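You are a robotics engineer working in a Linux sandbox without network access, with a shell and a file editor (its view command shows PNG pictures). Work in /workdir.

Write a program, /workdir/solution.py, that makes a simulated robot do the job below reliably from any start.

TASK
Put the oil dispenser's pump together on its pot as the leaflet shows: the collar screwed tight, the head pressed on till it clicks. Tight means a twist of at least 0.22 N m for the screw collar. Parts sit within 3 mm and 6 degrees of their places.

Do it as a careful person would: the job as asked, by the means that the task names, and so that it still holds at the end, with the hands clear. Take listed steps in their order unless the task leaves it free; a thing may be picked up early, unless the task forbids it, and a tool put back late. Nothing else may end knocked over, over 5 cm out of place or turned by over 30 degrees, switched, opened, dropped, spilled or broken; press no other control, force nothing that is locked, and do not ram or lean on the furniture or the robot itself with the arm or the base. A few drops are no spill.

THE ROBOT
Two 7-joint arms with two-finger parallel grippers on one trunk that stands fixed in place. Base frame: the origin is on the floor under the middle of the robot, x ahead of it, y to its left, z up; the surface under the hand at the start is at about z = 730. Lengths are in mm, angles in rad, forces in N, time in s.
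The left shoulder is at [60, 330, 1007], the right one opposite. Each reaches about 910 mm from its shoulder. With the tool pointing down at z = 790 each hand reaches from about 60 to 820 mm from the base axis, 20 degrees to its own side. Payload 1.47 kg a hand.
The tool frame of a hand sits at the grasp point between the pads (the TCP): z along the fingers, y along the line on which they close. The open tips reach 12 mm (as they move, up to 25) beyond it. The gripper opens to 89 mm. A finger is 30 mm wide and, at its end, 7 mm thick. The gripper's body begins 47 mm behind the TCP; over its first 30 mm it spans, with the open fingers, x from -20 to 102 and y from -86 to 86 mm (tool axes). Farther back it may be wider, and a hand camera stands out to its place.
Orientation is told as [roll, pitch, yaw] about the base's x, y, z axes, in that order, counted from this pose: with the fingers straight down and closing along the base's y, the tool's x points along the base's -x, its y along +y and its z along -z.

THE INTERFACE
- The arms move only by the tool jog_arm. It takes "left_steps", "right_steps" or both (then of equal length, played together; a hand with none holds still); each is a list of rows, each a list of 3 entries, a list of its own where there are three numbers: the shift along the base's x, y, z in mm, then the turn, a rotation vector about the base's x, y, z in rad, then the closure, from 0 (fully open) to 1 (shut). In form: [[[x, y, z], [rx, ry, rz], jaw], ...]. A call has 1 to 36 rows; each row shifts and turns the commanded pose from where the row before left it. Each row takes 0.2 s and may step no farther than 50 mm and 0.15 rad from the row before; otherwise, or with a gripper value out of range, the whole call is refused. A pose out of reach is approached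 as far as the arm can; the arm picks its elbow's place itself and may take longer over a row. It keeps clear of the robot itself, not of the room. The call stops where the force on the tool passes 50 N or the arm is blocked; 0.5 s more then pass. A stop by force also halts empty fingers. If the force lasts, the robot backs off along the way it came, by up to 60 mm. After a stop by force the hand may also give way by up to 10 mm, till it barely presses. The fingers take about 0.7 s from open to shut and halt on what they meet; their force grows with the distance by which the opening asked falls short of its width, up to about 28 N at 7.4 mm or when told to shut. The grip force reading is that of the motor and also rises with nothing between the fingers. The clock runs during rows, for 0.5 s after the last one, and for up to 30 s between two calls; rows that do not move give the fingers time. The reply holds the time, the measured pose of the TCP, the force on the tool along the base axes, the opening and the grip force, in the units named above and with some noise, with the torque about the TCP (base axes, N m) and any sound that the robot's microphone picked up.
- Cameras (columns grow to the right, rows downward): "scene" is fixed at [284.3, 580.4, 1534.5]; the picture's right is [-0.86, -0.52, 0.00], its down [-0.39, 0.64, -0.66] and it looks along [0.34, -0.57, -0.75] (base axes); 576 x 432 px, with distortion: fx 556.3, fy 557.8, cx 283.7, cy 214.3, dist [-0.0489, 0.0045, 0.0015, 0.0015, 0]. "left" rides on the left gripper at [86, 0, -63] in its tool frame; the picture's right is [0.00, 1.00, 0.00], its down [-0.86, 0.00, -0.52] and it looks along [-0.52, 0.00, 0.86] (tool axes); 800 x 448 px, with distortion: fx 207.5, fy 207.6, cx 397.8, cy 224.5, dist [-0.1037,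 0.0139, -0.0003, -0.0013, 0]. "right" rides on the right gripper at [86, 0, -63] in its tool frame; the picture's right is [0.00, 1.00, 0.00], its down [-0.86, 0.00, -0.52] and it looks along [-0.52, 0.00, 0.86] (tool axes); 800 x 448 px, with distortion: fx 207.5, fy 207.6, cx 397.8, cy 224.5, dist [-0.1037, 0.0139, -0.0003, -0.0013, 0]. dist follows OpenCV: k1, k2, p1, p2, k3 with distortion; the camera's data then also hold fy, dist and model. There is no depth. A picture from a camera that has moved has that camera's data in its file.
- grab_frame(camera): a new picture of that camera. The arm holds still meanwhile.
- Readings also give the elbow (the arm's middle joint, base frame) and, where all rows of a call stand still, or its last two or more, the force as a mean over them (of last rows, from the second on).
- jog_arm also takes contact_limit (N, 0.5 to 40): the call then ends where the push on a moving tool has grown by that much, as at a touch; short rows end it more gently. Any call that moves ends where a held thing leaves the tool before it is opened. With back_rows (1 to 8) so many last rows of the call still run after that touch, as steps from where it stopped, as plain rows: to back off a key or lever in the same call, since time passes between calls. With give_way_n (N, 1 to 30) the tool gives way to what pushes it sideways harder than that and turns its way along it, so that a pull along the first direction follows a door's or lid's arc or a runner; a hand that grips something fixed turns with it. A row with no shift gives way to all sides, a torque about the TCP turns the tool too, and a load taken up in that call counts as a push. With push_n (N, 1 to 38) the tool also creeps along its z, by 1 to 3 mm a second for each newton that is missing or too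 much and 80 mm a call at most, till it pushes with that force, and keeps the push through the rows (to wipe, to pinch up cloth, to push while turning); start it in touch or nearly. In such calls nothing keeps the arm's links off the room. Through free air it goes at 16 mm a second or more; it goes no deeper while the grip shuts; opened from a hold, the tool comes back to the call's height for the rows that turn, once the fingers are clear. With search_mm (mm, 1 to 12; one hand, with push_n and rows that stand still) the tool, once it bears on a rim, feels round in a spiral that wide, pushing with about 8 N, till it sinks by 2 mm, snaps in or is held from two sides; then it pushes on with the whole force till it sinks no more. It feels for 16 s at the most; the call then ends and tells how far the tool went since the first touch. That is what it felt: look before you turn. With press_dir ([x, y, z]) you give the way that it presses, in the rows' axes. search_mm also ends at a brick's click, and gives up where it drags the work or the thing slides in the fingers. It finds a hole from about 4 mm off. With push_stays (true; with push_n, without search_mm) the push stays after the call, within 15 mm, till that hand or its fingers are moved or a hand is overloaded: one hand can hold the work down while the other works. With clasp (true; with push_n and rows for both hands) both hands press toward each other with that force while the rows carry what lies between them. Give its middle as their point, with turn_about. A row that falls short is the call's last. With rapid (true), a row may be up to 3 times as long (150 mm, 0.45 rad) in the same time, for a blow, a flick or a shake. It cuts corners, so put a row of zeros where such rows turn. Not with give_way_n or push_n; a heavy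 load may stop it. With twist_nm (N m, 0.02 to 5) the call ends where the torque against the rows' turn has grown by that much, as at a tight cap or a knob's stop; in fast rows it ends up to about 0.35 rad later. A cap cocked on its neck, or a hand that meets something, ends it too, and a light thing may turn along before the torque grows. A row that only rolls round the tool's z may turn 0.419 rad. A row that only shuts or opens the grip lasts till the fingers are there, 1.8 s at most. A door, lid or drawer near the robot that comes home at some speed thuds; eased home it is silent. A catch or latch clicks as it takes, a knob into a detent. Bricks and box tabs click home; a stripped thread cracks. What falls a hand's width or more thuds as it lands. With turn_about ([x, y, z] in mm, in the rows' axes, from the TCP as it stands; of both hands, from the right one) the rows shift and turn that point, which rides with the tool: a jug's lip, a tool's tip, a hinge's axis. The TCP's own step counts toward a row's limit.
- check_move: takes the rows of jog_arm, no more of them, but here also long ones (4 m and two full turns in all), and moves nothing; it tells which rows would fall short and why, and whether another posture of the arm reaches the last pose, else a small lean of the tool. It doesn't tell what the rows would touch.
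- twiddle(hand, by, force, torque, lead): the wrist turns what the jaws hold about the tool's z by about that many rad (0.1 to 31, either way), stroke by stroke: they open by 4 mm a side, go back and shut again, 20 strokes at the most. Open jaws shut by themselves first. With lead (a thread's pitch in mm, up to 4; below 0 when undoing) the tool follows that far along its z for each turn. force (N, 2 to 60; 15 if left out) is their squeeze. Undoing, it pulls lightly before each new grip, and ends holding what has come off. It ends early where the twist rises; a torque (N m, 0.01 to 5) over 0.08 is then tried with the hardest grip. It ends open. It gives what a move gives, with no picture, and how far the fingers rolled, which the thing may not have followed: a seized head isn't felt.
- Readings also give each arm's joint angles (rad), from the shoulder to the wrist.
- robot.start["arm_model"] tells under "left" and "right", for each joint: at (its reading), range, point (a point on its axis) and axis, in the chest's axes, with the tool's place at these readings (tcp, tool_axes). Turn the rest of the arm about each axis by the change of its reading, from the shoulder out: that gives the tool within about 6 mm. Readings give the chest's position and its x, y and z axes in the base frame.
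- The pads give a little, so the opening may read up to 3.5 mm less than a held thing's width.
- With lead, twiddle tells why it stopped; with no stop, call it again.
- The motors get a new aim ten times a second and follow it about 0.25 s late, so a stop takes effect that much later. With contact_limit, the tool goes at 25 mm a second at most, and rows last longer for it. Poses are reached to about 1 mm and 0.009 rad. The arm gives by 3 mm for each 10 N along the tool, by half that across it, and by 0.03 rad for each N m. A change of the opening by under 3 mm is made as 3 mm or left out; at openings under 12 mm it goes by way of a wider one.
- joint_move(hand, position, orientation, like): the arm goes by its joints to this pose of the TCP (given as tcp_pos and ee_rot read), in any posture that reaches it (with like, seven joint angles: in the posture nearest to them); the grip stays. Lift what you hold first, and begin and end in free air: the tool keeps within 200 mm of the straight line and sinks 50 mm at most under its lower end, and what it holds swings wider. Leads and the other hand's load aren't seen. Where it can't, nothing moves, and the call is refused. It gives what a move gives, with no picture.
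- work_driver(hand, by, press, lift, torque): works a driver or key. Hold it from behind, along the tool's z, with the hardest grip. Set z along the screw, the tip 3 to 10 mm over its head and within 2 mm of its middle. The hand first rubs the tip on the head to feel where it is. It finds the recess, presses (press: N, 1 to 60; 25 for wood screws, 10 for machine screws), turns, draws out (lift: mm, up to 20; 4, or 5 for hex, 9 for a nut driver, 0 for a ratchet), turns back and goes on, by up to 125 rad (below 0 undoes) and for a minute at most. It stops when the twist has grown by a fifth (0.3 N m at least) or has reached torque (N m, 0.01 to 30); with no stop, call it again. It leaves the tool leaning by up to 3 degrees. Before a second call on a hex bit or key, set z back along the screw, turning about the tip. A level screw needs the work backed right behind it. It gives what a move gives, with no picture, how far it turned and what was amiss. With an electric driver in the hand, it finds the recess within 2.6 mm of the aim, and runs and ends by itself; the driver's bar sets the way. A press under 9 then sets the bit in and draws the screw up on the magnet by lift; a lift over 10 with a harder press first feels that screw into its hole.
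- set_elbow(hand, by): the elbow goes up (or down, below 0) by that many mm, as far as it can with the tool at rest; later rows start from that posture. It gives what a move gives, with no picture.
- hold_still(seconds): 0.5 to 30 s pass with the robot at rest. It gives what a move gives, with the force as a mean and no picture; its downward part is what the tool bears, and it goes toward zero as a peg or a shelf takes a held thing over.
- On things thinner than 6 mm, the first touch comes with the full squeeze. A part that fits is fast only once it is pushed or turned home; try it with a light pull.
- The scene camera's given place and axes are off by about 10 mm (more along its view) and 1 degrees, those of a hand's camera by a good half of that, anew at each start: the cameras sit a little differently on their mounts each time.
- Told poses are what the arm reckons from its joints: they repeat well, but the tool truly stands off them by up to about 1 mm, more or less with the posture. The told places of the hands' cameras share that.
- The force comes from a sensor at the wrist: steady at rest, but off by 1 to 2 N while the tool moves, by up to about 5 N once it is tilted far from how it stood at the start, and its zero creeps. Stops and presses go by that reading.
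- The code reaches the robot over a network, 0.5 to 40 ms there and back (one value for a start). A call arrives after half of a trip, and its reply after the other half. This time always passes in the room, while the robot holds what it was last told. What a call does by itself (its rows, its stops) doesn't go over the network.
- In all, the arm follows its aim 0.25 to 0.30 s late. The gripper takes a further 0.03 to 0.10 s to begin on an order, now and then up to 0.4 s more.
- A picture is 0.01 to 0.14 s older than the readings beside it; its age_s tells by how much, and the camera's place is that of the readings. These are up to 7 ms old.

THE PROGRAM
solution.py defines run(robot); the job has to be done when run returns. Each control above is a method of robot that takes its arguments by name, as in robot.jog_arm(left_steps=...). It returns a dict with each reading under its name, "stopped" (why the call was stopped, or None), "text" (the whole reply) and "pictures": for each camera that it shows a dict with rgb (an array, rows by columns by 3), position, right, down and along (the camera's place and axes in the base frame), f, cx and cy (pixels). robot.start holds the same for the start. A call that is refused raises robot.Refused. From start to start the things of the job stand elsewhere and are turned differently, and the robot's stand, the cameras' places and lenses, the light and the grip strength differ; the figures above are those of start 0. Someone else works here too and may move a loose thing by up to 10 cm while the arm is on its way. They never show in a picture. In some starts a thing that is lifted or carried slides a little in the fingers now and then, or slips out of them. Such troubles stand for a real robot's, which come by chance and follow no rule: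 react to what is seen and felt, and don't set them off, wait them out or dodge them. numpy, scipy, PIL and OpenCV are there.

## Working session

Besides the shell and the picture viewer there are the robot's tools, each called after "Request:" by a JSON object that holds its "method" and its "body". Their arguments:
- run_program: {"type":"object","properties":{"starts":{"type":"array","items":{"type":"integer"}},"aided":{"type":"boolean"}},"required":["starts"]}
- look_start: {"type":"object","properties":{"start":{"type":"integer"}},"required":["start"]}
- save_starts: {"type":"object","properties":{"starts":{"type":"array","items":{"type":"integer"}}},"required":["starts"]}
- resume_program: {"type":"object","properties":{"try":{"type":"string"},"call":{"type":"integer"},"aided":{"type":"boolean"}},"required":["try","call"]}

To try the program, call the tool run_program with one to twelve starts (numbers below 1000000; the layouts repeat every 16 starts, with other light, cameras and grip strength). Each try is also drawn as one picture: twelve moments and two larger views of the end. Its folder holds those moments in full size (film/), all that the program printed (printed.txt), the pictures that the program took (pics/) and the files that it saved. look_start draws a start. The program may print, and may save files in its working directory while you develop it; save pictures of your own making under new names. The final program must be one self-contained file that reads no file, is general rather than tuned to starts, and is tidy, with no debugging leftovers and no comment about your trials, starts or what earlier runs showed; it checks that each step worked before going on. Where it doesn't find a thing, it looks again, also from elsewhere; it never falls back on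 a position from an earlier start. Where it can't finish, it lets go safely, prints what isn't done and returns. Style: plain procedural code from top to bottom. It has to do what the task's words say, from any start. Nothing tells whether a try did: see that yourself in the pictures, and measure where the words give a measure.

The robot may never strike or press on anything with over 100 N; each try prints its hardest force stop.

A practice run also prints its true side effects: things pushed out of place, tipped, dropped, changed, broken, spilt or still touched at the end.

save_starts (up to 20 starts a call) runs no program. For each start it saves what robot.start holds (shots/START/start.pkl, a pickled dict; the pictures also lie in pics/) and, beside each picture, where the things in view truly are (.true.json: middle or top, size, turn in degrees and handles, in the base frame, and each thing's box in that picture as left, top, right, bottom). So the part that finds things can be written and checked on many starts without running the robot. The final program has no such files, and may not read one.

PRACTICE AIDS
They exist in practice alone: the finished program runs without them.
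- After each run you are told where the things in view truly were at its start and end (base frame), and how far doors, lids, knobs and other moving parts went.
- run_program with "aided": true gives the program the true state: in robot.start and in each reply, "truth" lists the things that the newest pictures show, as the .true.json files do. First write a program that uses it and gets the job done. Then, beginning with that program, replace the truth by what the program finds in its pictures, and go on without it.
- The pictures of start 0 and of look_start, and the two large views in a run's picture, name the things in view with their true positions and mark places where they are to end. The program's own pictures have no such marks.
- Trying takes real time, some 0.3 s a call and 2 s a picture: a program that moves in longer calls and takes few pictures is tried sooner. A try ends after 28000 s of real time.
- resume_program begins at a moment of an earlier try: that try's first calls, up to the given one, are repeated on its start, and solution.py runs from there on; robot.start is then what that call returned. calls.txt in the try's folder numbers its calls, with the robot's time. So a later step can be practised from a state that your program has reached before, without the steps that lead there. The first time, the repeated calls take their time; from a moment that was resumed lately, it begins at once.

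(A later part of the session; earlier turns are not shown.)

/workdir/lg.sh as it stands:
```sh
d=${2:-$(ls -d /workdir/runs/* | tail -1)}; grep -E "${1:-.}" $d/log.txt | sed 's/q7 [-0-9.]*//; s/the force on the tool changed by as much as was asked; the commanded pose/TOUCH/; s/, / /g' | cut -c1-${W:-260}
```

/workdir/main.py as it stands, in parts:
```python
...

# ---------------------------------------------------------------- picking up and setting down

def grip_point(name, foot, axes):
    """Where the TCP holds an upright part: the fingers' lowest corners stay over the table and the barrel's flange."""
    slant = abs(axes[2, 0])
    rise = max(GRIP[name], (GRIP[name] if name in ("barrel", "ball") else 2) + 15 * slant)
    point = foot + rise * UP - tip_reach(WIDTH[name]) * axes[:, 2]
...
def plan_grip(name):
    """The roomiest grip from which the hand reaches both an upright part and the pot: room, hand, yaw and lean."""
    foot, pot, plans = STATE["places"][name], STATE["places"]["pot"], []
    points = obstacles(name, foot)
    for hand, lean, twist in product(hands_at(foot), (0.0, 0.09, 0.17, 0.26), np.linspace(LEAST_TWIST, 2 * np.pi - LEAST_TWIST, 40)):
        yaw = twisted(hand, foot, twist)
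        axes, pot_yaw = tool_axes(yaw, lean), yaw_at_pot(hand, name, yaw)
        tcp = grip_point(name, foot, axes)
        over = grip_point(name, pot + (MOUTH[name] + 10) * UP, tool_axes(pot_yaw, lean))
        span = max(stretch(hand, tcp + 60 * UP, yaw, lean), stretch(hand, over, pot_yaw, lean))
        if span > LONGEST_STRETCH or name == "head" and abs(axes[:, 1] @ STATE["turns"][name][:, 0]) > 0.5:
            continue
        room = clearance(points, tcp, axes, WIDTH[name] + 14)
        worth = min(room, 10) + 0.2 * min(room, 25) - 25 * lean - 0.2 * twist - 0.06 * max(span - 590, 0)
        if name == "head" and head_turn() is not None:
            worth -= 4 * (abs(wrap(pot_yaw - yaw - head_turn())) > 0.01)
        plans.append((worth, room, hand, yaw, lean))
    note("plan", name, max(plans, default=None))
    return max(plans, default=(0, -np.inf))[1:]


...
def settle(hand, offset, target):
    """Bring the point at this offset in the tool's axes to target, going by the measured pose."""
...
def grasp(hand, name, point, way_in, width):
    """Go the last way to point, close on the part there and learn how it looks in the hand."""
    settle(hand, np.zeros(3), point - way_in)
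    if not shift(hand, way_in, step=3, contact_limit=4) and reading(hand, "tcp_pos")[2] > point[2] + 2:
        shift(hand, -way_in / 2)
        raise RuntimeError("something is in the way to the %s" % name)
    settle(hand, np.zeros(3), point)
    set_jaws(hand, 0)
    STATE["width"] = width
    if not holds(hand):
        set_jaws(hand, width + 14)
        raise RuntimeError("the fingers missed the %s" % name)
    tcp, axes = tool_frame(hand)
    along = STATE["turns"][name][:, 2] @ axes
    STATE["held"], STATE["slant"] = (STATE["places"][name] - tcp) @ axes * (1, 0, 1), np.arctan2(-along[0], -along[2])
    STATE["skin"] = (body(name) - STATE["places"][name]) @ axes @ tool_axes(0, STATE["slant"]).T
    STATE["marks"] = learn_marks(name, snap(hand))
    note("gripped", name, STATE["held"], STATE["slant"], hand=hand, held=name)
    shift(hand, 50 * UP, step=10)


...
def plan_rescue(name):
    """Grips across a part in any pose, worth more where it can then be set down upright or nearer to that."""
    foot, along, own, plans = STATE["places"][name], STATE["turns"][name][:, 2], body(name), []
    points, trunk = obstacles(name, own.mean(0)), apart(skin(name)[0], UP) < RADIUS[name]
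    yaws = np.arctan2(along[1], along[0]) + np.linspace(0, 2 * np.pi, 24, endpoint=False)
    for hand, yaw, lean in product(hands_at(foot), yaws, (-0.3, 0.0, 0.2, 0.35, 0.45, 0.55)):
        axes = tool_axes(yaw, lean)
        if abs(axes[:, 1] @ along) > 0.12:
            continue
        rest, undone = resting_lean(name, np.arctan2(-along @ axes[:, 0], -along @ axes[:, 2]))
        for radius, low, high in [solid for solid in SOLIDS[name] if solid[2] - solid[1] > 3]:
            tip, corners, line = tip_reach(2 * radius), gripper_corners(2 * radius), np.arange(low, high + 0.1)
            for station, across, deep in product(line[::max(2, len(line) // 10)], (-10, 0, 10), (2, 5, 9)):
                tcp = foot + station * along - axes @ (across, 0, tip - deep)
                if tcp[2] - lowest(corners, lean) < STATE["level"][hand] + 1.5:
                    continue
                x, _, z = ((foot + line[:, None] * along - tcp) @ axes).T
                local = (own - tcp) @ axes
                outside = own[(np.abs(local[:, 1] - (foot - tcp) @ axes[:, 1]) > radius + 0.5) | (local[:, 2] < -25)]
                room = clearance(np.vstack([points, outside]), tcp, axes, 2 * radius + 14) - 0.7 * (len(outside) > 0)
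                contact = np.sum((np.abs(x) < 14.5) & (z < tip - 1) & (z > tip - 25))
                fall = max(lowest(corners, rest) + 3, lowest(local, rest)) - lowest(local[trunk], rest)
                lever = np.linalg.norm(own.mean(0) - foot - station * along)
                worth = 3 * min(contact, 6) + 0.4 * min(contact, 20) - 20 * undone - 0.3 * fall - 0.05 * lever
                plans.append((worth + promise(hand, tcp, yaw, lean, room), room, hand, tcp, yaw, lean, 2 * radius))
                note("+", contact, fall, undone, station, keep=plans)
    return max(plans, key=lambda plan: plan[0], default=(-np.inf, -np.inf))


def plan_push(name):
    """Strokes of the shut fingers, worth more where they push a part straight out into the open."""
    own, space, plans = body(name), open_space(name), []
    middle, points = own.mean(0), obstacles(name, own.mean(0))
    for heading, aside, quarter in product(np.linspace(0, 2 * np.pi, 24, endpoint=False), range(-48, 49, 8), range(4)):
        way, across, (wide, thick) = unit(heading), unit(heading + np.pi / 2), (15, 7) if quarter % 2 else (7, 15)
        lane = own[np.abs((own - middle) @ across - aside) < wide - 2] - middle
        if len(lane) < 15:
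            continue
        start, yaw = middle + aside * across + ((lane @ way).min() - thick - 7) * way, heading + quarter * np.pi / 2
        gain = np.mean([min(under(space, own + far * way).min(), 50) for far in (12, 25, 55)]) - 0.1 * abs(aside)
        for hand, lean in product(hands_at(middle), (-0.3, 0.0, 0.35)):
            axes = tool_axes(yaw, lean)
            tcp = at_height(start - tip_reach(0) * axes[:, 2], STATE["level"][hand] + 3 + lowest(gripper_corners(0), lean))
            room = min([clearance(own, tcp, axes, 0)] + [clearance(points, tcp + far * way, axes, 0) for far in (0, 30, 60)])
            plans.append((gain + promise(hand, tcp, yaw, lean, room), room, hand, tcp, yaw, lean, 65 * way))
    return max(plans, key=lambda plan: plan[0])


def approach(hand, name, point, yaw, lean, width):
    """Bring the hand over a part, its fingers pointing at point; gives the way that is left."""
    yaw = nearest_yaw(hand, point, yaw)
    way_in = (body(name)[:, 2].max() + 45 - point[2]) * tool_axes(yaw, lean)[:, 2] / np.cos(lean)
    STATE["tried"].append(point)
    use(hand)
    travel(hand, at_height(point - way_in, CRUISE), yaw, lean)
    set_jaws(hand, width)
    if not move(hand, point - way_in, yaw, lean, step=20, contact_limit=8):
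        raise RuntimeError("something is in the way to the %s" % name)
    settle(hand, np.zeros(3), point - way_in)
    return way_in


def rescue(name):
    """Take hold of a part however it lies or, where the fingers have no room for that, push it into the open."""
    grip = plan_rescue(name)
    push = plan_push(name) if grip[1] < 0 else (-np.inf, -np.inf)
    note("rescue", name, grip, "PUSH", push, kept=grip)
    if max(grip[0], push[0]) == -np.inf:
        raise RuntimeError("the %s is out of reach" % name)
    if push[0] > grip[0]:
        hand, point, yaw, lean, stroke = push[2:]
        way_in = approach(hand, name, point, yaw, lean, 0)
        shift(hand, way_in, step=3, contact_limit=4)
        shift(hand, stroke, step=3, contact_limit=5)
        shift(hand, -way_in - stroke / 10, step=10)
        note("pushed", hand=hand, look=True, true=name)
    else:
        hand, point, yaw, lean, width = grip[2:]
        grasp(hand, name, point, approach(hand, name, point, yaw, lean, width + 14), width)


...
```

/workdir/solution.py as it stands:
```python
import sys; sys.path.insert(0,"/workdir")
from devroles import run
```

```bash
cd /workdir && printf 'import sys; sys.path.insert(0,"/workdir")\nfrom devresume import run\n' > solution.py && echo "030_start114 173" > resume.txt && sed -n 168,178p runs/030_start114/calls.txt | cut -c1-200; W=170 ./lg.sh "SETBACK|rescue|pose|MOVED|DROP" runs/030_start114 | head -20; cat rp.py
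```

```text
168 232.8 s jog_arm
169 235.4 s jog_arm
170 237.7 s jog_arm
171 239.1 s jog_arm
172 240.4 s jog_arm
173 240.4 s grab_frame
174 240.4 s grab_frame
175 245.2 s jog_arm
176 246.8 s jog_arm
177 246.8 s grab_frame
178 248.5 s jog_arm
#173   MOVED pump barrel [448.0 77.0 786.0] -> [524.0 145.0 747.0] tilt 85
#172 DROPPED barrel | l F[ 1.   0.5 -1.5] T[-0.2   0.18 -0.08] op0.0 | TRUE [524. 145. 717.] yaw 155 tilt 85
#173 SETBACK injected drop | l F[ 1.   0.5 -1.5] T[-0.2   0.18 -0.08] op0.0 | TRUE [524. 145. 717.] yaw 155 tilt 85
#232 pose barrel 0.61 [489.57 103.17 740.69] [0.64 0.76 0.11] [ 0.43 -0.47  0.77] | TRUE [524. 145. 717.] yaw 155 tilt 85
#232 rescue barrel (-15.00 left 4.01 0.35 24.40 559.25 185.58 778.07) room,contact,fall,undone,station (-5.66 4 0.00 0.00 110.00)
#241 SETBACK something is in the way to the barrel | l F[ 0.1  0.5 -0.1] T[-0.08  0.02  0.  ] op38.4 | TRUE [524. 145. 717.] yaw 155 tilt 85
#304 pose barrel 0.61 [489.29 103.7  740.5 ] [0.65 0.75 0.09] [-0.74  0.65 -0.17] | TRUE [524. 145. 717.] yaw 155 tilt 85
#304 rescue barrel (-22.57 left 4.00 0.35 24.40 558.80 184.49 771.24) room,contact,fall,undone,station (-9.77 15 0.00 0.01 99.00)
#311 SETBACK something is in the way to the barrel | l F[ 0.3 -0.1  0. ] T[ 0.02  0.04 -0.02] op38.8 | TRUE [524. 145. 717.] yaw 155 tilt 85
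#376 pose barrel 0.61 [489.29 103.7  740.5 ] [0.65 0.75 0.09] [-0.74  0.65 -0.17] | TRUE [524. 145. 717.] yaw 155 tilt 85
#376 rescue barrel (-22.57 left 4.00 0.35 24.40 558.80 184.49 771.24) room,contact,fall,undone,station (-9.77 15 0.00 0.01 99.00)
#385 SETBACK something is in the way to the barrel | l F[-0.1 -0.5 -0.2] T[ 0.07 -0.01 -0.01] op38.0 | TRUE [524. 145. 717.] yaw 155 tilt 85
#448 pose barrel 0.58 [487.46 104.99 741.96] [0.68 0.73 0.05] [ 0.07 -0.14  0.99] | TRUE [524. 145. 717.] yaw 155 tilt 85
#448 rescue barrel (-23.55 left 3.96 0.35 24.40 560.65 183.62 769.99) room,contact,fall,undone,station (-9.57 12 0.00 0.00 110.00)
#454 SETBACK something is in the way to the barrel | l F[ 0.2 -0.8 -0.2] T[ 0.11  0.03 -0.03] op38.8 | TRUE [524. 145. 717.] yaw 155 tilt 85
#515 pose barrel 0.61 [489.29 103.7  740.5 ] [0.65 0.75 0.09] [-0.74  0.65 -0.17] | TRUE [524. 145. 717.] yaw 155 tilt 85
#515 rescue barrel (-22.57 left 4.00 0.35 24.40 558.80 184.49 771.24) room,contact,fall,undone,station (-9.77 15 0.00 0.01 99.00)
#524 SETBACK something is in the way to the barrel | l F[ 0.1 -0.6  0.2] T[ 0.1  -0.01 -0.03] op38.4 | TRUE [524. 145. 717.] yaw 155 tilt 85
#588 pose barrel 0.61 [489.29 103.7  740.5 ] [0.65 0.75 0.09] [-0.74  0.65 -0.17] | TRUE [524. 145. 717.] yaw 155 tilt 85
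#588 rescue barrel (-22.57 left 4.00 0.35 24.40 558.80 184.49 771.24) room,contact,fall,undone,station (-9.77 15 0.00 0.01 99.00)
from off import *
import harness, main, glob, os
from main import *
harness.log=print
def replay(d):
    if not os.path.isdir(d): d=sorted(glob.glob(f'/workdir/runs/{d}*'))[-1]
    m=pickle.load(open(d+'/meta.pkl','rb')); STATE.clear(); STATE.update(m['state']); STATE['gaps']={h:[] for h in SIDE}
    files=sorted(f for f in glob.glob(d+'/pics/*.png') if not os.path.basename(f).startswith('000'))
    files.sort(key=lambda f:int(os.path.basename(f).split('_')[0]))
    P={}
    assert len(files)==len(m['pics']),(len(files),len(m['pics']))
    class L(dict):
        def __missing__(s,k):
            p,f=P[k]; p=dict(p,rgb=np.array(Image.open(f))[...,:3]); s[k]=develop(p); return s[k]
    for p,f in zip(m['pics'],files): P[p['call']]=(register(p,p['hand'],np.array(p['tcp']),p['opening']),f)
    out=L(); out.meta={k:v[0] for k,v in P.items()}
    return out
def crop(p,point,w=160,size=320,gain=None):
    c=np.clip(project(p,point),0,[799,447]); im=cv2.getRectSubPix(p['rgb'],(w,w),(float(c[0]),float(c[1])))
    im=cv2.resize(im,(size,size),interpolation=cv2.INTER_CUBIC)
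    return np.ascontiguousarray((255*np.clip(im*(gain or 90/max(im.mean(),1))/255,0,1)**0.8).astype(np.uint8)[::-1,::-1])
```

Request:
{"method": "resume_program", "body": {"try": "030_start114", "call": 173, "aided": true}}

```text
start 114: the program ran to its end; ended at 1434 s after 736 calls; force stops 0; side effects: none; picture: runs/031_start114/film.png
truly, at the start (base frame, mm): dispenser pot middle [569.0, 65.0, 784.0], turned -91.0 degrees; neck seal middle [679.0, -239.0, 736.0], turned 60.0 degrees; pump barrel middle [448.0, 77.0, 785.0], turned 142.0 degrees; pump spring middle [422.0, 187.0, 755.0], turned 133.0 degrees; pump plunger middle [600.0, 222.0, 773.0], turned -99.0 degrees; screw collar middle [380.0, -72.0, 748.0], turned 102.0 degrees; pump head middle [511.0, -236.0, 743.0], turned -30.0 degrees; ball rest middle [496.0, -80.0, 734.0], turned 90.0 degrees; strainer cover middle [606.0, -330.0, 777.0], turned 90.0 degrees; drying block middle [600.0, 222.0, 743.0], turned -99.0 degrees; new mesh middle [536.0, -380.0, 761.0], turned 90.0 degrees; thumb nut middle [486.0, -440.0, 738.0], turned 90.0 degrees; clogged mesh middle [686.0, -330.0, 761.0], turned 90.0 degrees
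truly, at the end (base frame, mm): dispenser pot middle [570.0, 64.0, 784.0], turned -92.0 degrees; neck seal middle [571.0, 64.0, 836.0], turned 155.0 degrees; pump barrel middle [571.0, 63.0, 803.0], turned 6.0 degrees; pump spring middle [422.0, 187.0, 755.0], turned 133.0 degrees; pump plunger middle [601.0, 227.0, 773.0], turned -101.0 degrees; screw collar middle [380.0, -72.0, 748.0], turned 102.0 degrees; pump head middle [511.0, -236.0, 743.0], turned -30.0 degrees; ball rest middle [496.0, -80.0, 734.0], turned 90.0 degrees; drying block middle [601.0, 227.0, 743.0], turned -101.0 degrees; leaflet middle [833.0, -40.0, 863.0], turned -87.0 degrees; thumb nut middle [486.0, -440.0, 738.0], turned 90.0 degrees; new mesh middle [536.0, -380.0, 761.0], turned 90.0 degrees; strainer cover middle [606.0, -330.0, 777.0], turned 90.0 degrees; clogged mesh middle [686.0, -330.0, 761.0], turned 90.0 degrees
```

```bash
cd /workdir && W=200 ./lg.sh "SETBACK|rescue|pose|MOVED|pushed|put |inspect|END|set down" runs/031_start114 | head -40
```

```text
#231 pose barrel 0.61 [488.38 103.27 740.6 ] [0.66 0.74 0.11] [-0.64  0.64 -0.43] | TRUE [524. 145. 717.] yaw 155 tilt 85
#231 rescue barrel (-46.68 -8.47 left [549.82 171.88 773.02] 3.98 0.20 24.40) PUSH (7.10 2.75 left [464.96 111.56 757.1 ] 5.24 0.00 [56.29 32.5   0.  ]) contact,fall,undone,station (19 0.00 0.08 88.00
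#239   MOVED pump barrel [524.0 145.0 747.0] -> [541.0 151.0 746.0] tilt 85
#238 pushed | l F[ 0.  -0.2  0. ] T[ 0.02  0.   -0.01] op0.0 | TRUE [541. 151. 717.] yaw 153 tilt 85
#306 pose barrel 0.63 [502.76 112.66 741.28] [0.71 0.7  0.08] [ 0.47 -0.55  0.69] | TRUE [541. 151. 717.] yaw 153 tilt 85
#306 rescue barrel (-51.34 -1.45 left [561.01 170.68 765.85] 0.78 -0.30 24.40) PUSH (6.80 4.00 left [477.55 123.81 757.1 ] 5.24 0.00 [56.29 32.5   0.  ]) contact,fall,undone,station (29 0.00 1.57 66.0
#317 pushed | l F[-0.3 -0.3 -0.1] T[ 0.04 -0.03  0.  ] op0.0 | TRUE [546. 153. 717.] yaw 151 tilt 85
#383 pose barrel 0.63 [505.88 114.5  739.89] [0.73 0.68 0.11] [-0.68  0.7   0.2 ] | TRUE [546. 153. 717.] yaw 151 tilt 85
#383 rescue barrel (-41.64 -5.66 left [566.21 170.49 774.22] 3.89 0.20 24.40) PUSH (6.68 5.46 left [481.51 137.28 760.75] 4.97 0.35 [62.79 16.82  0.  ]) contact,fall,undone,station (8 0.00 0.09 88.00)
#394   MOVED pump barrel [546.0 153.0 746.0] -> [566.0 156.0 746.0] tilt 85
#393 pushed | l F[-0.1 -0.9  0.1] T[ 0.12 -0.01  0.02] op0.0 | TRUE [566. 156. 717.] yaw 139 tilt 85
#461 pose barrel 0.62 [519.56 127.47 740.94] [0.85 0.51 0.11] [ 0.4  -0.52 -0.75] | TRUE [566. 156. 717.] yaw 139 tilt 85
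#461 rescue barrel (-26.79 -2.78 left [589.34 168.93 772.14] 3.68 0.20 24.40) PUSH (6.44 2.84 left [502.56 127.78 760.75] 5.24 0.35 [56.29 32.5   0.  ]) contact,fall,undone,station (19 0.00 0.08 77.00
#470 pushed | l F[ 0.3 -0.9  0.4] T[0.16 0.05 0.02] op0.0 | TRUE [571. 157. 717.] yaw 136 tilt 85
#539 pose barrel 0.62 [522.26 130.65 739.84] [0.88 0.47 0.12] [-0.46  0.89 -0.05] | TRUE [571. 157. 717.] yaw 136 tilt 85
#539 rescue barrel (-27.57 -3.49 left [593.38 168.34 768.79] 3.63 0.20 24.40) PUSH (6.10 4.00 left [501.91 136.49 760.75] 5.24 0.35 [56.29 32.5   0.  ]) contact,fall,undone,station (28 0.00 0.02 77.00
#551   MOVED pump barrel [571.0 157.0 746.0] -> [632.0 159.0 746.0] tilt 85
#550 pushed | l F[-0.5 -0.7  0. ] T[ 0.1  -0.07  0.04] op0.0 | TRUE [632. 159. 717.] yaw 113 tilt 85
#619 pose barrel 0.64 [578.01 151.19 741.72] [0.99 0.11 0.07] [-0.11  0.99 -0.11] | TRUE [632. 159. 717.] yaw 113 tilt 85
#619 rescue barrel (-28.05 -1.52 left [635.37 157.73 762.63] 3.25 0.20 24.40) PUSH (1.90 0.81 left [700.26 177.37 760.43] 3.67 -0.30 [-56.29 -32.5    0.  ]) contact,fall,undone,station (30 0.00 0.36 4
#629   MOVED pump barrel [632.0 159.0 746.0] -> [576.0 166.0 747.0] tilt 85
#628 pushed | l F[-1. -1.  1.] T[ 0.14 -0.09  0.02] op0.0 | TRUE [576. 166. 720.] yaw 88 tilt 85
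#692 pose barrel 0.63 [521.85 166.46 740.56] [ 0.99 -0.02  0.1 ] [ 0.05  0.93 -0.35] | TRUE [576. 167. 721.] yaw 88 tilt 85
#692 rescue barrel (-43.03 -7.48 left [607.28 165.11 766.43] 3.13 0.45 24.40) PUSH (9.50 1.40 left [512.7  191.99 760.43] 7.59 -0.30 [ 62.79 -16.82   0.  ]) contact,fall,undone,station (24 0.00 0.01 7
#704   MOVED pump barrel [576.0 167.0 747.0] -> [636.0 150.0 746.0] tilt 85
#703 pushed | l F[-0.2 -0.7  0.1] T[ 0.12 -0.04  0.  ] op0.0 | TRUE [636. 150. 717.] yaw 93 tilt 85
#770 pose barrel 0.63 [582.35 147.9  740.06] [1.   0.03 0.1 ] [-0.02  1.   -0.07] | TRUE [636. 150. 717.] yaw 93 tilt 85
#770 rescue barrel (21.15 0.11 left [641.7  149.49 768.15] 3.17 0.20 24.40) PUSH (-inf -inf) contact,fall,undone,station (19 0.00 0.17 55.00)
#798   MOVED pump barrel [628.0 153.0 978.0] -> [420.0 304.0 786.0] tilt 2
#797 set down [ 0.03 -0.13  2.12] -1.26 -1.25 | l F[ 0.2 -0.7  0.2] T[ 0.03  0.01 -0.02] op23.6 | TRUE [420. 304. 730.] yaw 24 tilt 2 inhand err [-2.06 -0.    0.2 ]
#864 pose barrel 1.00 [420.01 305.06 730.  ] [0. 0. 1.] [1. 0. 0.] | TRUE [420. 306. 730.] yaw 24 tilt 0
#902 put barrel depth 17.5 | l F[-0.8 -1.3  1.3] T[ 0.22 -0.13 -0.01] op24.4
#909 inspect barrel [-0.31 -0.47 17.74] [-0. -0.  1.] support 0.42 | TRUE [571.  63. 747.] yaw 6 tilt 0
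END calls 909 pics 193 real 1509 sim 1433.8 {'jog_arm': 1130 'grab_frame': 150 'set_elbow': 54} cpu 176
```

View /workdir/runs/031_start114/film.png

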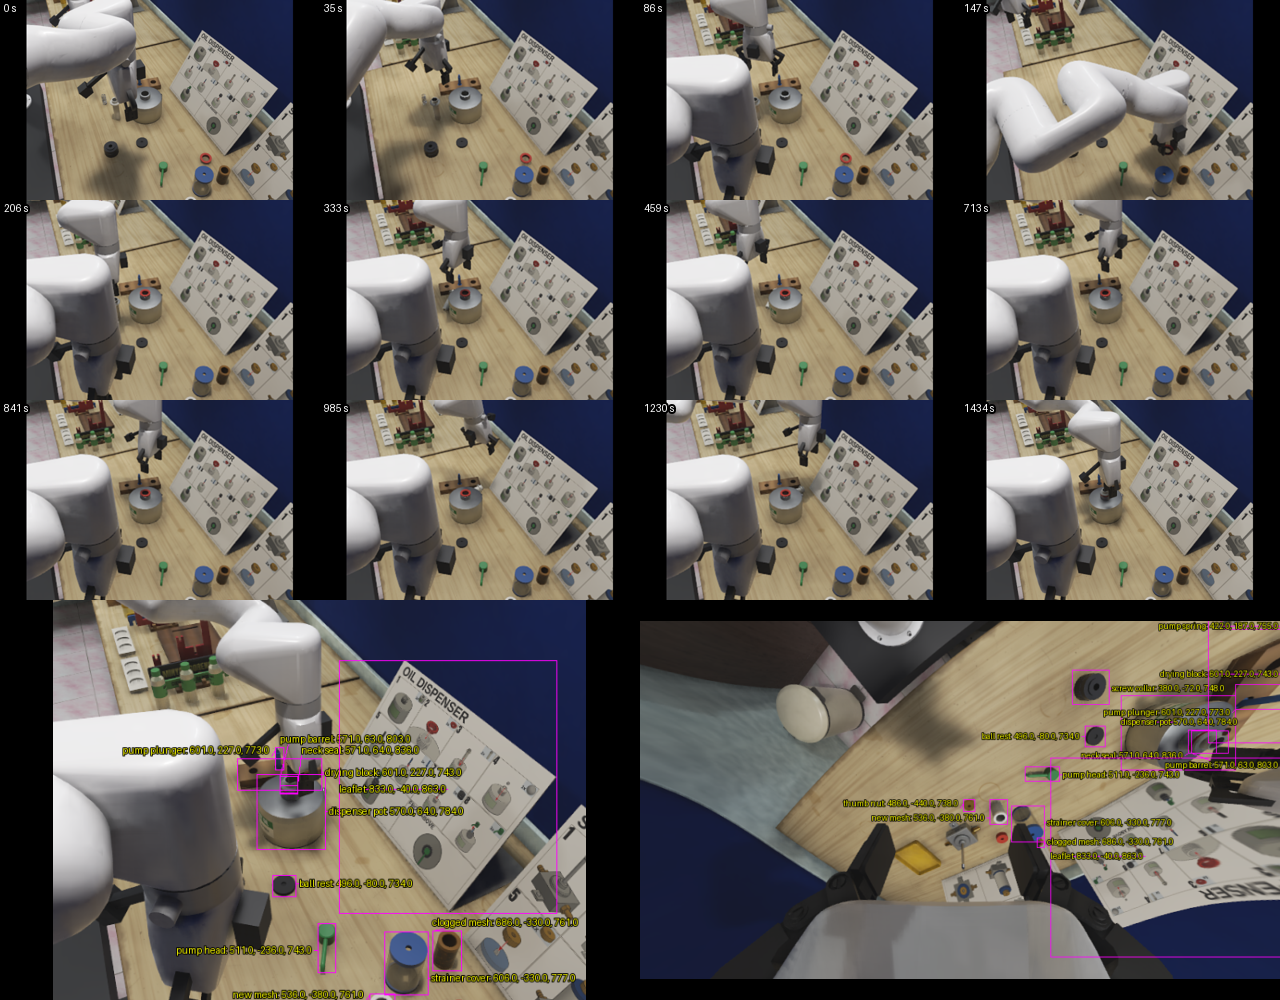

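```bash
cd /workdir && python - <<'E'
s=open('main.py').read()
s=s.replace('''"""Grips across a part in any pose, worth more where it can then be set down upright or nearer to that."""''','''"""The best grip across a part in any pose, preferring one from which it can be set down upright or nearer to that."""''')
s=s.replace('''"""Strokes of the shut fingers, worth more where they push a part straight out into the open."""''','''"""The stroke of the shut fingers that best pushes a part out into the open."""''')
s=s.replace('''yaw, lean, 65 * way))
    return max(plans, key=lambda plan: plan[0])''','''yaw, lean, 65 * way))
    return max(plans, key=lambda plan: plan[0], default=NO_PLAN)''')
s=s.replace("return max(plans, key=lambda plan: plan[0], default=(-np.inf, -np.inf))","return max(plans, key=lambda plan: plan[0], default=NO_PLAN)")
s=s.replace("push = plan_push(name) if grip[1] < 0 else (-np.inf, -np.inf)","push = plan_push(name) if grip[1] < 0 else NO_PLAN")
s=s.replace('''# ---------------------------------------------------------------- picking up and setting down

''','''# ---------------------------------------------------------------- picking up and setting down

NO_PLAN = (-np.inf, -np.inf)


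''')
s=s.replace('''    return max(plans, default=(0, -np.inf))[1:]''','''    return max(plans, default=NO_PLAN)[1:]''')
s=s.replace('''    settle(hand, np.zeros(3), point - way_in)
    return way_in
''','''    return way_in
''')
s=s.replace('''        way_in = approach(hand, name, point, yaw, lean, 0)
''','''        way_in = approach(hand, name, point, yaw, lean, 0)
        settle(hand, np.zeros(3), point - way_in)
''')
open('main.py','w').write(s)
E
python build.py && python -c "import solution" && awk 'length>130{print FILENAME": "FNR": "length}' solution.py; grep -n "open(\|pickle\|truth\|note\|import " solution.py; cat vision.py
```

```text
1548 lines; longest 135 4 over 130
solution.py: 843: 135
solution.py: 985: 133
solution.py: 1352: 131
solution.py: 1380: 133
7:from itertools import product
9:import cv2
10:import numpy as np
11:from scipy import ndimage
12:from scipy.spatial import cKDTree
13:from scipy.spatial.transform import Rotation
1177:    """See whether the part has slid in the fingers and take note of it; gives the shift and the turn."""
from motion import *

# ---------------------------------------------------------------- cameras and outlines

TABLE = 730.0
LAYERS = {"grey": (-1.0, 0.0, 1.0), "red": (1.0, -1.0, 0.0), "green": (-1.0, 1.0, 0.0), "dark": (-0.2, -0.2, -0.2)}
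FINGER_LINES = np.array([[(15, 7.4, -4), (15, 7.4, -13), (0, 1, 0)], [(15, 3, -1.6), (15, 6, -1.6), (0, 0, 1)],
                         [(11, 0, -1.4), (-11, 0, -1.4), (0, -1, 0)], [(-15, 0.2, -6), (-15, 0.2, -30), (0, -1, 0)]])
CAMERA_PLACE = np.array([86.0, 0.0, -62.6])
CAMERA_AXES = np.array([[0.0, -0.8557, -0.5175], [1.0, 0.0, 0.0], [0.0, -0.5175, 0.8557]])


def register(picture, hand, tcp, opening):
    """Give a picture the tool's frame at its moment, on the same footing as the tool's readings."""
    axes = np.column_stack([picture["right"], picture["down"], picture["along"]]) @ CAMERA_AXES.T
    told = picture["position"] - axes @ CAMERA_PLACE
    STATE["gaps"][hand].append(told - tcp)
    return dict(picture, hand=hand, axes=axes, tcp=told - np.mean(STATE["gaps"][hand], 0), opening=float(opening))


def viewpoint(picture, mount=None):
    mount = STATE["mount"][picture["hand"]] if mount is None else mount
    axes = picture["axes"] @ CAMERA_AXES @ Rotation.from_rotvec(mount[3:]).as_matrix()
    return picture["tcp"] + picture["axes"] @ (CAMERA_PLACE + mount[:3]), axes


def project(picture, points):
    eye, axes = viewpoint(picture)
    local = (np.asarray(points) - eye) @ axes
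    depth = np.maximum(local[..., 2], 1e-3)
    x, y = local[..., 0] / depth, local[..., 1] / depth
    k1, k2, p1, p2, k3 = picture["dist"]
    r = np.minimum(x * x + y * y, 9.0)
    gain = 1 + r * (k1 + r * (k2 + r * k3))
    column = picture["cx"] + picture["f"] * (x * gain + 2 * p1 * x * y + p2 * (r + 2 * x * x))
    row = picture["cy"] + picture["fy"] * (y * gain + p1 * (r + 2 * y * y) + 2 * p2 * x * y)
    return np.clip(np.stack([column, row], -1), -2000, 2000).astype(np.float32)


def sample(image, pixels):
    flat = pixels.reshape(-1, 2)
    grid = np.pad(flat, ((0, -len(flat) % 512 + 512), (0, 0))).reshape(-1, 512, 2)
    values = cv2.remap(image, grid, None, cv2.INTER_LINEAR, borderMode=cv2.BORDER_CONSTANT, borderValue=(0, 0, 0))
    return values.reshape((-1,) + image.shape[2:])[:len(flat)].reshape(pixels.shape[:-1] + image.shape[2:])


def table_grid(step, low=(280, -460), high=(840, 460)):
    x, y = np.meshgrid(np.arange(low[0], high[0], step), np.arange(low[1], high[1], step), indexing="ij")
    return np.stack([x, y, np.zeros_like(x)], -1).astype(float)


def room_mask(picture, margin, held=()):
    """1 where the picture shows the room, 0 on the gripper and on the held bodies (points in the tool's axes)."""
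    half, tip = picture["opening"] / 2, tip_reach(picture["opening"])
    boxes = [[(-20, 30), (-48, 48), (-58, -48)]]
    for side in (-1, 1):
        boxes.append([(-15, 15), (side * half, side * (half + 9)), (tip - 32, tip - 1)])
        boxes.append([(-15, 15), (side * half, side * (half + 18)), (tip - 60, tip - 33)])
        boxes.append([(-17, 17), (side * (half - 8), side * (half + 30)), (tip - 90, tip - 55)])
    bodies = [np.stack(np.meshgrid(*[np.linspace(*span, 5) for span in box]), -1).reshape(-1, 3) for box in boxes]
    mask = np.zeros(picture["rgb"].shape[:2], np.uint8)
    for body in bodies + list(held):
        pixels = project(picture, picture["tcp"] + body @ picture["axes"].T)
        cv2.fillConvexPoly(mask, cv2.convexHull(np.round(pixels).astype(np.int32)), 1)
    mask = cv2.dilate(mask, cv2.getStructuringElement(cv2.MORPH_ELLIPSE, (2 * margin + 1,) * 2))
    return np.pad(1.0 - mask[2:-2, 2:-2].astype(np.float32), 2)


def wood_colour(pictures):
    spots = table_grid(8, (350, -380), (750, 380)) + TABLE * UP
    colours = []
    for picture in pictures:
        pixels = project(picture, spots)
        colours.append(sample(picture["rgb"], pixels)[sample(room_mask(picture, 24), pixels) > 0.99])
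    colours = np.concatenate(colours) + 1.0
    return np.median(colours / colours.mean(1, keepdims=True), 0) * np.median(colours.mean(1))


def develop(picture, held=()):
    picture["free"] = room_mask(picture, 3 if STATE["mount"][picture["hand"]].any() else 20, held)
    return picture


def tones(picture):
    """The picture's colours as shares of the table's."""
    return picture["rgb"] / STATE["wood"][picture["hand"]].astype(np.float32)


def blocked(solids, eye, points, upto):
    ray = points - eye
    a = ray[:, 0] ** 2 + ray[:, 1] ** 2 + 1e-9
    nearest = -(ray[:, :2] @ eye[:2]) / a
    miss = eye[:2] @ eye[:2] - a * nearest ** 2
    hit = np.zeros(len(points), bool)
    for radius, low, high in solids:
        half = np.sqrt(np.maximum(radius ** 2 - miss, 0) / a)
        first, last = np.sort([(low - eye[2]) / (ray[:, 2] + 1e-9), (high - eye[2]) / (ray[:, 2] + 1e-9)], 0)
        hit |= np.maximum(first, nearest - half) < np.minimum(np.minimum(last, nearest + half), upto)
    return hit


def outline(shape, eye):
    """Visible edge points of a turned part, seen from eye, in the part's own axes."""
    found = []
    facing = np.arctan2(eye[1], eye[0])
    for kind, radius, heights, layer in shape["edges"]:
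        if kind == "side":
            graze = np.arccos(min(radius / np.hypot(eye[0], eye[1]), 1.0))
            z = np.linspace(*heights, int(np.clip((heights[1] - heights[0]) / 2, 2, 20)))
            angle, z = np.repeat([facing - graze, facing + graze], len(z)), np.tile(z, 2)
        else:
            angle = np.linspace(0, 2 * np.pi, int(np.clip(2.5 * radius, 24, 90)), endpoint=False)
            z = np.full(len(angle), float(heights))
        radial = np.stack([np.cos(angle), np.sin(angle), 0 * angle], -1)
        points = radius * radial + z[:, None] * UP
        tangent = np.tile(UP, (len(z), 1)) if kind == "side" else np.cross(UP, radial)
        ray = points - eye
        if kind == "ball":
            across = np.cross(eye - heights * UP, UP)
            down = np.cross(eye - heights * UP, across)
            radial = radial[:, :2] @ [across / np.linalg.norm(across), down / np.linalg.norm(down)]
            points = heights * UP + radius * radial
            ray = points - eye
            tangent = np.cross(radial, ray)
        normal = np.cross(tangent, ray)
        normal /= np.linalg.norm(normal, axis=1, keepdims=True)
        normal *= np.sign((normal * radial).sum(1, keepdims=True))
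        if kind in ("side", "rim"):
            keep = ~blocked(shape["solids"], eye, points + 0.8 * normal, np.inf)
        else:
            keep = ~blocked(shape["solids"], eye, points + 0.3 * UP, 0.98)
        found.append(np.hstack([points, normal, np.tile(LAYERS[layer], (len(z), 1))])[keep])
    found = np.vstack(found)
    return found[:, :3], found[:, 3:6], found[:, 6:]


def find_edges(picture, points, normal, layer, reach, masked=True):
    """For each point, the plane through the camera that holds the nearby edge, and its weight."""
    eye, axes = viewpoint(picture)
    size = np.linalg.norm(points - eye, axis=1, keepdims=True) / picture["f"]
    offsets = np.arange(-reach - 2.0, reach + 2.1, 0.5)
    pixels = project(picture, points[:, None] + (size * offsets)[..., None] * normal[:, None])
    tone = sample(tones(picture), pixels)
    slope = -ndimage.gaussian_filter1d((tone * layer[:, None]).sum(2), 1.6, 1, order=1, mode="nearest")
    slope *= 2 / (tone.mean((1, 2))[:, None] + 0.15)
    index = 4 + np.argmax((slope * (1 - 0.3 * (offsets / reach) ** 2))[:, 4:-4], 1)
    before, peak, after = [slope[np.arange(len(index)), index + k] for k in (-1, 0, 1)]
    bend = np.maximum(2 * peak - before - after, 1e-6)
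    offset = offsets[index] + 0.5 * np.clip(0.5 * (after - before) / bend, -1, 1)
    weight = np.clip((peak - 0.012) / 0.05, 0, 1) * (np.abs(offset) < reach + 0.2)
    ray = points + size * offset[:, None] * normal - eye
    plane = normal - ray * ((normal * ray).sum(1) / (ray * ray).sum(1))[:, None]
    seen = sample(picture["free"], pixels).min(1) > 0.99 if masked else np.ones(len(points), bool)
    return (plane @ axes / size)[seen], weight[seen], seen


def part_edges(picture, shape, foot, turn, reach):
    local, normal, layer = outline(shape, (viewpoint(picture)[0] - foot) @ turn)
    plane, weight, seen = find_edges(picture, foot + local @ turn.T, normal @ turn.T, layer, reach)
    return picture, local[seen], plane, weight


def finger_edges(picture, reach):
    half, tip = picture["opening"] / 2, tip_reach(picture["opening"])
    lines = FINGER_LINES + np.array([(0, half, tip), (0, half, tip), (0, 0, 0)])
    first, last, outward = np.vstack([lines, lines * (1, -1, 1)]).repeat(5, 0).transpose(1, 0, 2) @ picture["axes"].T
    points = picture["tcp"] + first + np.tile(np.linspace(0, 1, 5), 8)[:, None] * (last - first)
    normal = np.cross(last - first, points - viewpoint(picture)[0])
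    normal *= np.sign((normal * outward).sum(1, keepdims=True)) / np.linalg.norm(normal, axis=1, keepdims=True)
    plane, weight, _ = find_edges(picture, points, normal, np.tile(LAYERS["dark"], (len(points), 1)), reach, False)
    return picture, points, plane, weight


def fit_outline(shape, pictures, foot, freedom=(20, 20, 0, 0, 0), reaches=(6, 4, 2.5, 2), hand=None):
    """Fit place and tilt of a part to its edges; with hand, that hand's camera mount as well."""
    spread = np.array(list(freedom) + ([6, 6, 6, 0.01, 0.01, 0.01] if hand else []), float)
    guess = np.zeros(len(spread))
    start = np.asarray(foot, float)

    def unpack(values):
        values = values * spread
        return start + values[:3], Rotation.from_rotvec([*values[3:5], 0]).as_matrix(), values[5:] if hand else None

    def misfit(values):
        place, axes, mount = unpack(values)
        gaps = []
        for number, (picture, points, plane, _) in enumerate(edges):
            eye, camera = viewpoint(picture, mount)
            points = place + points @ axes.T if number < len(pictures) else points
            gaps.append((((points - eye) @ camera) * plane).sum(1))
        return np.concatenate(gaps)

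    for reach in reaches:
        edges = [part_edges(picture, shape, *unpack(guess)[:2], reach) for picture in pictures]
        if hand:
            edges += [finger_edges(picture, reach) for picture in pictures]
        weight = np.concatenate([edge[3] for edge in edges])
        for _ in range(4):
            gap = misfit(guess)
            slopes = np.column_stack([(misfit(guess + 1e-3 * step) - gap) * 1e3 for step in np.eye(len(guess))])
            trust = weight / (1 + (gap / (0.25 * reach)) ** 2)
            guess = guess - np.linalg.solve(slopes.T * trust @ slopes + np.eye(len(guess)), slopes.T * trust @ gap + guess)
        if hand:
            STATE["mount"][hand] = unpack(guess)[2]
    gap = misfit(guess)
    support = (weight * np.exp(-(gap / 1.2) ** 2)).sum() / (len(gap) + 10)
    return unpack(guess)[0], unpack(guess)[1], support
```

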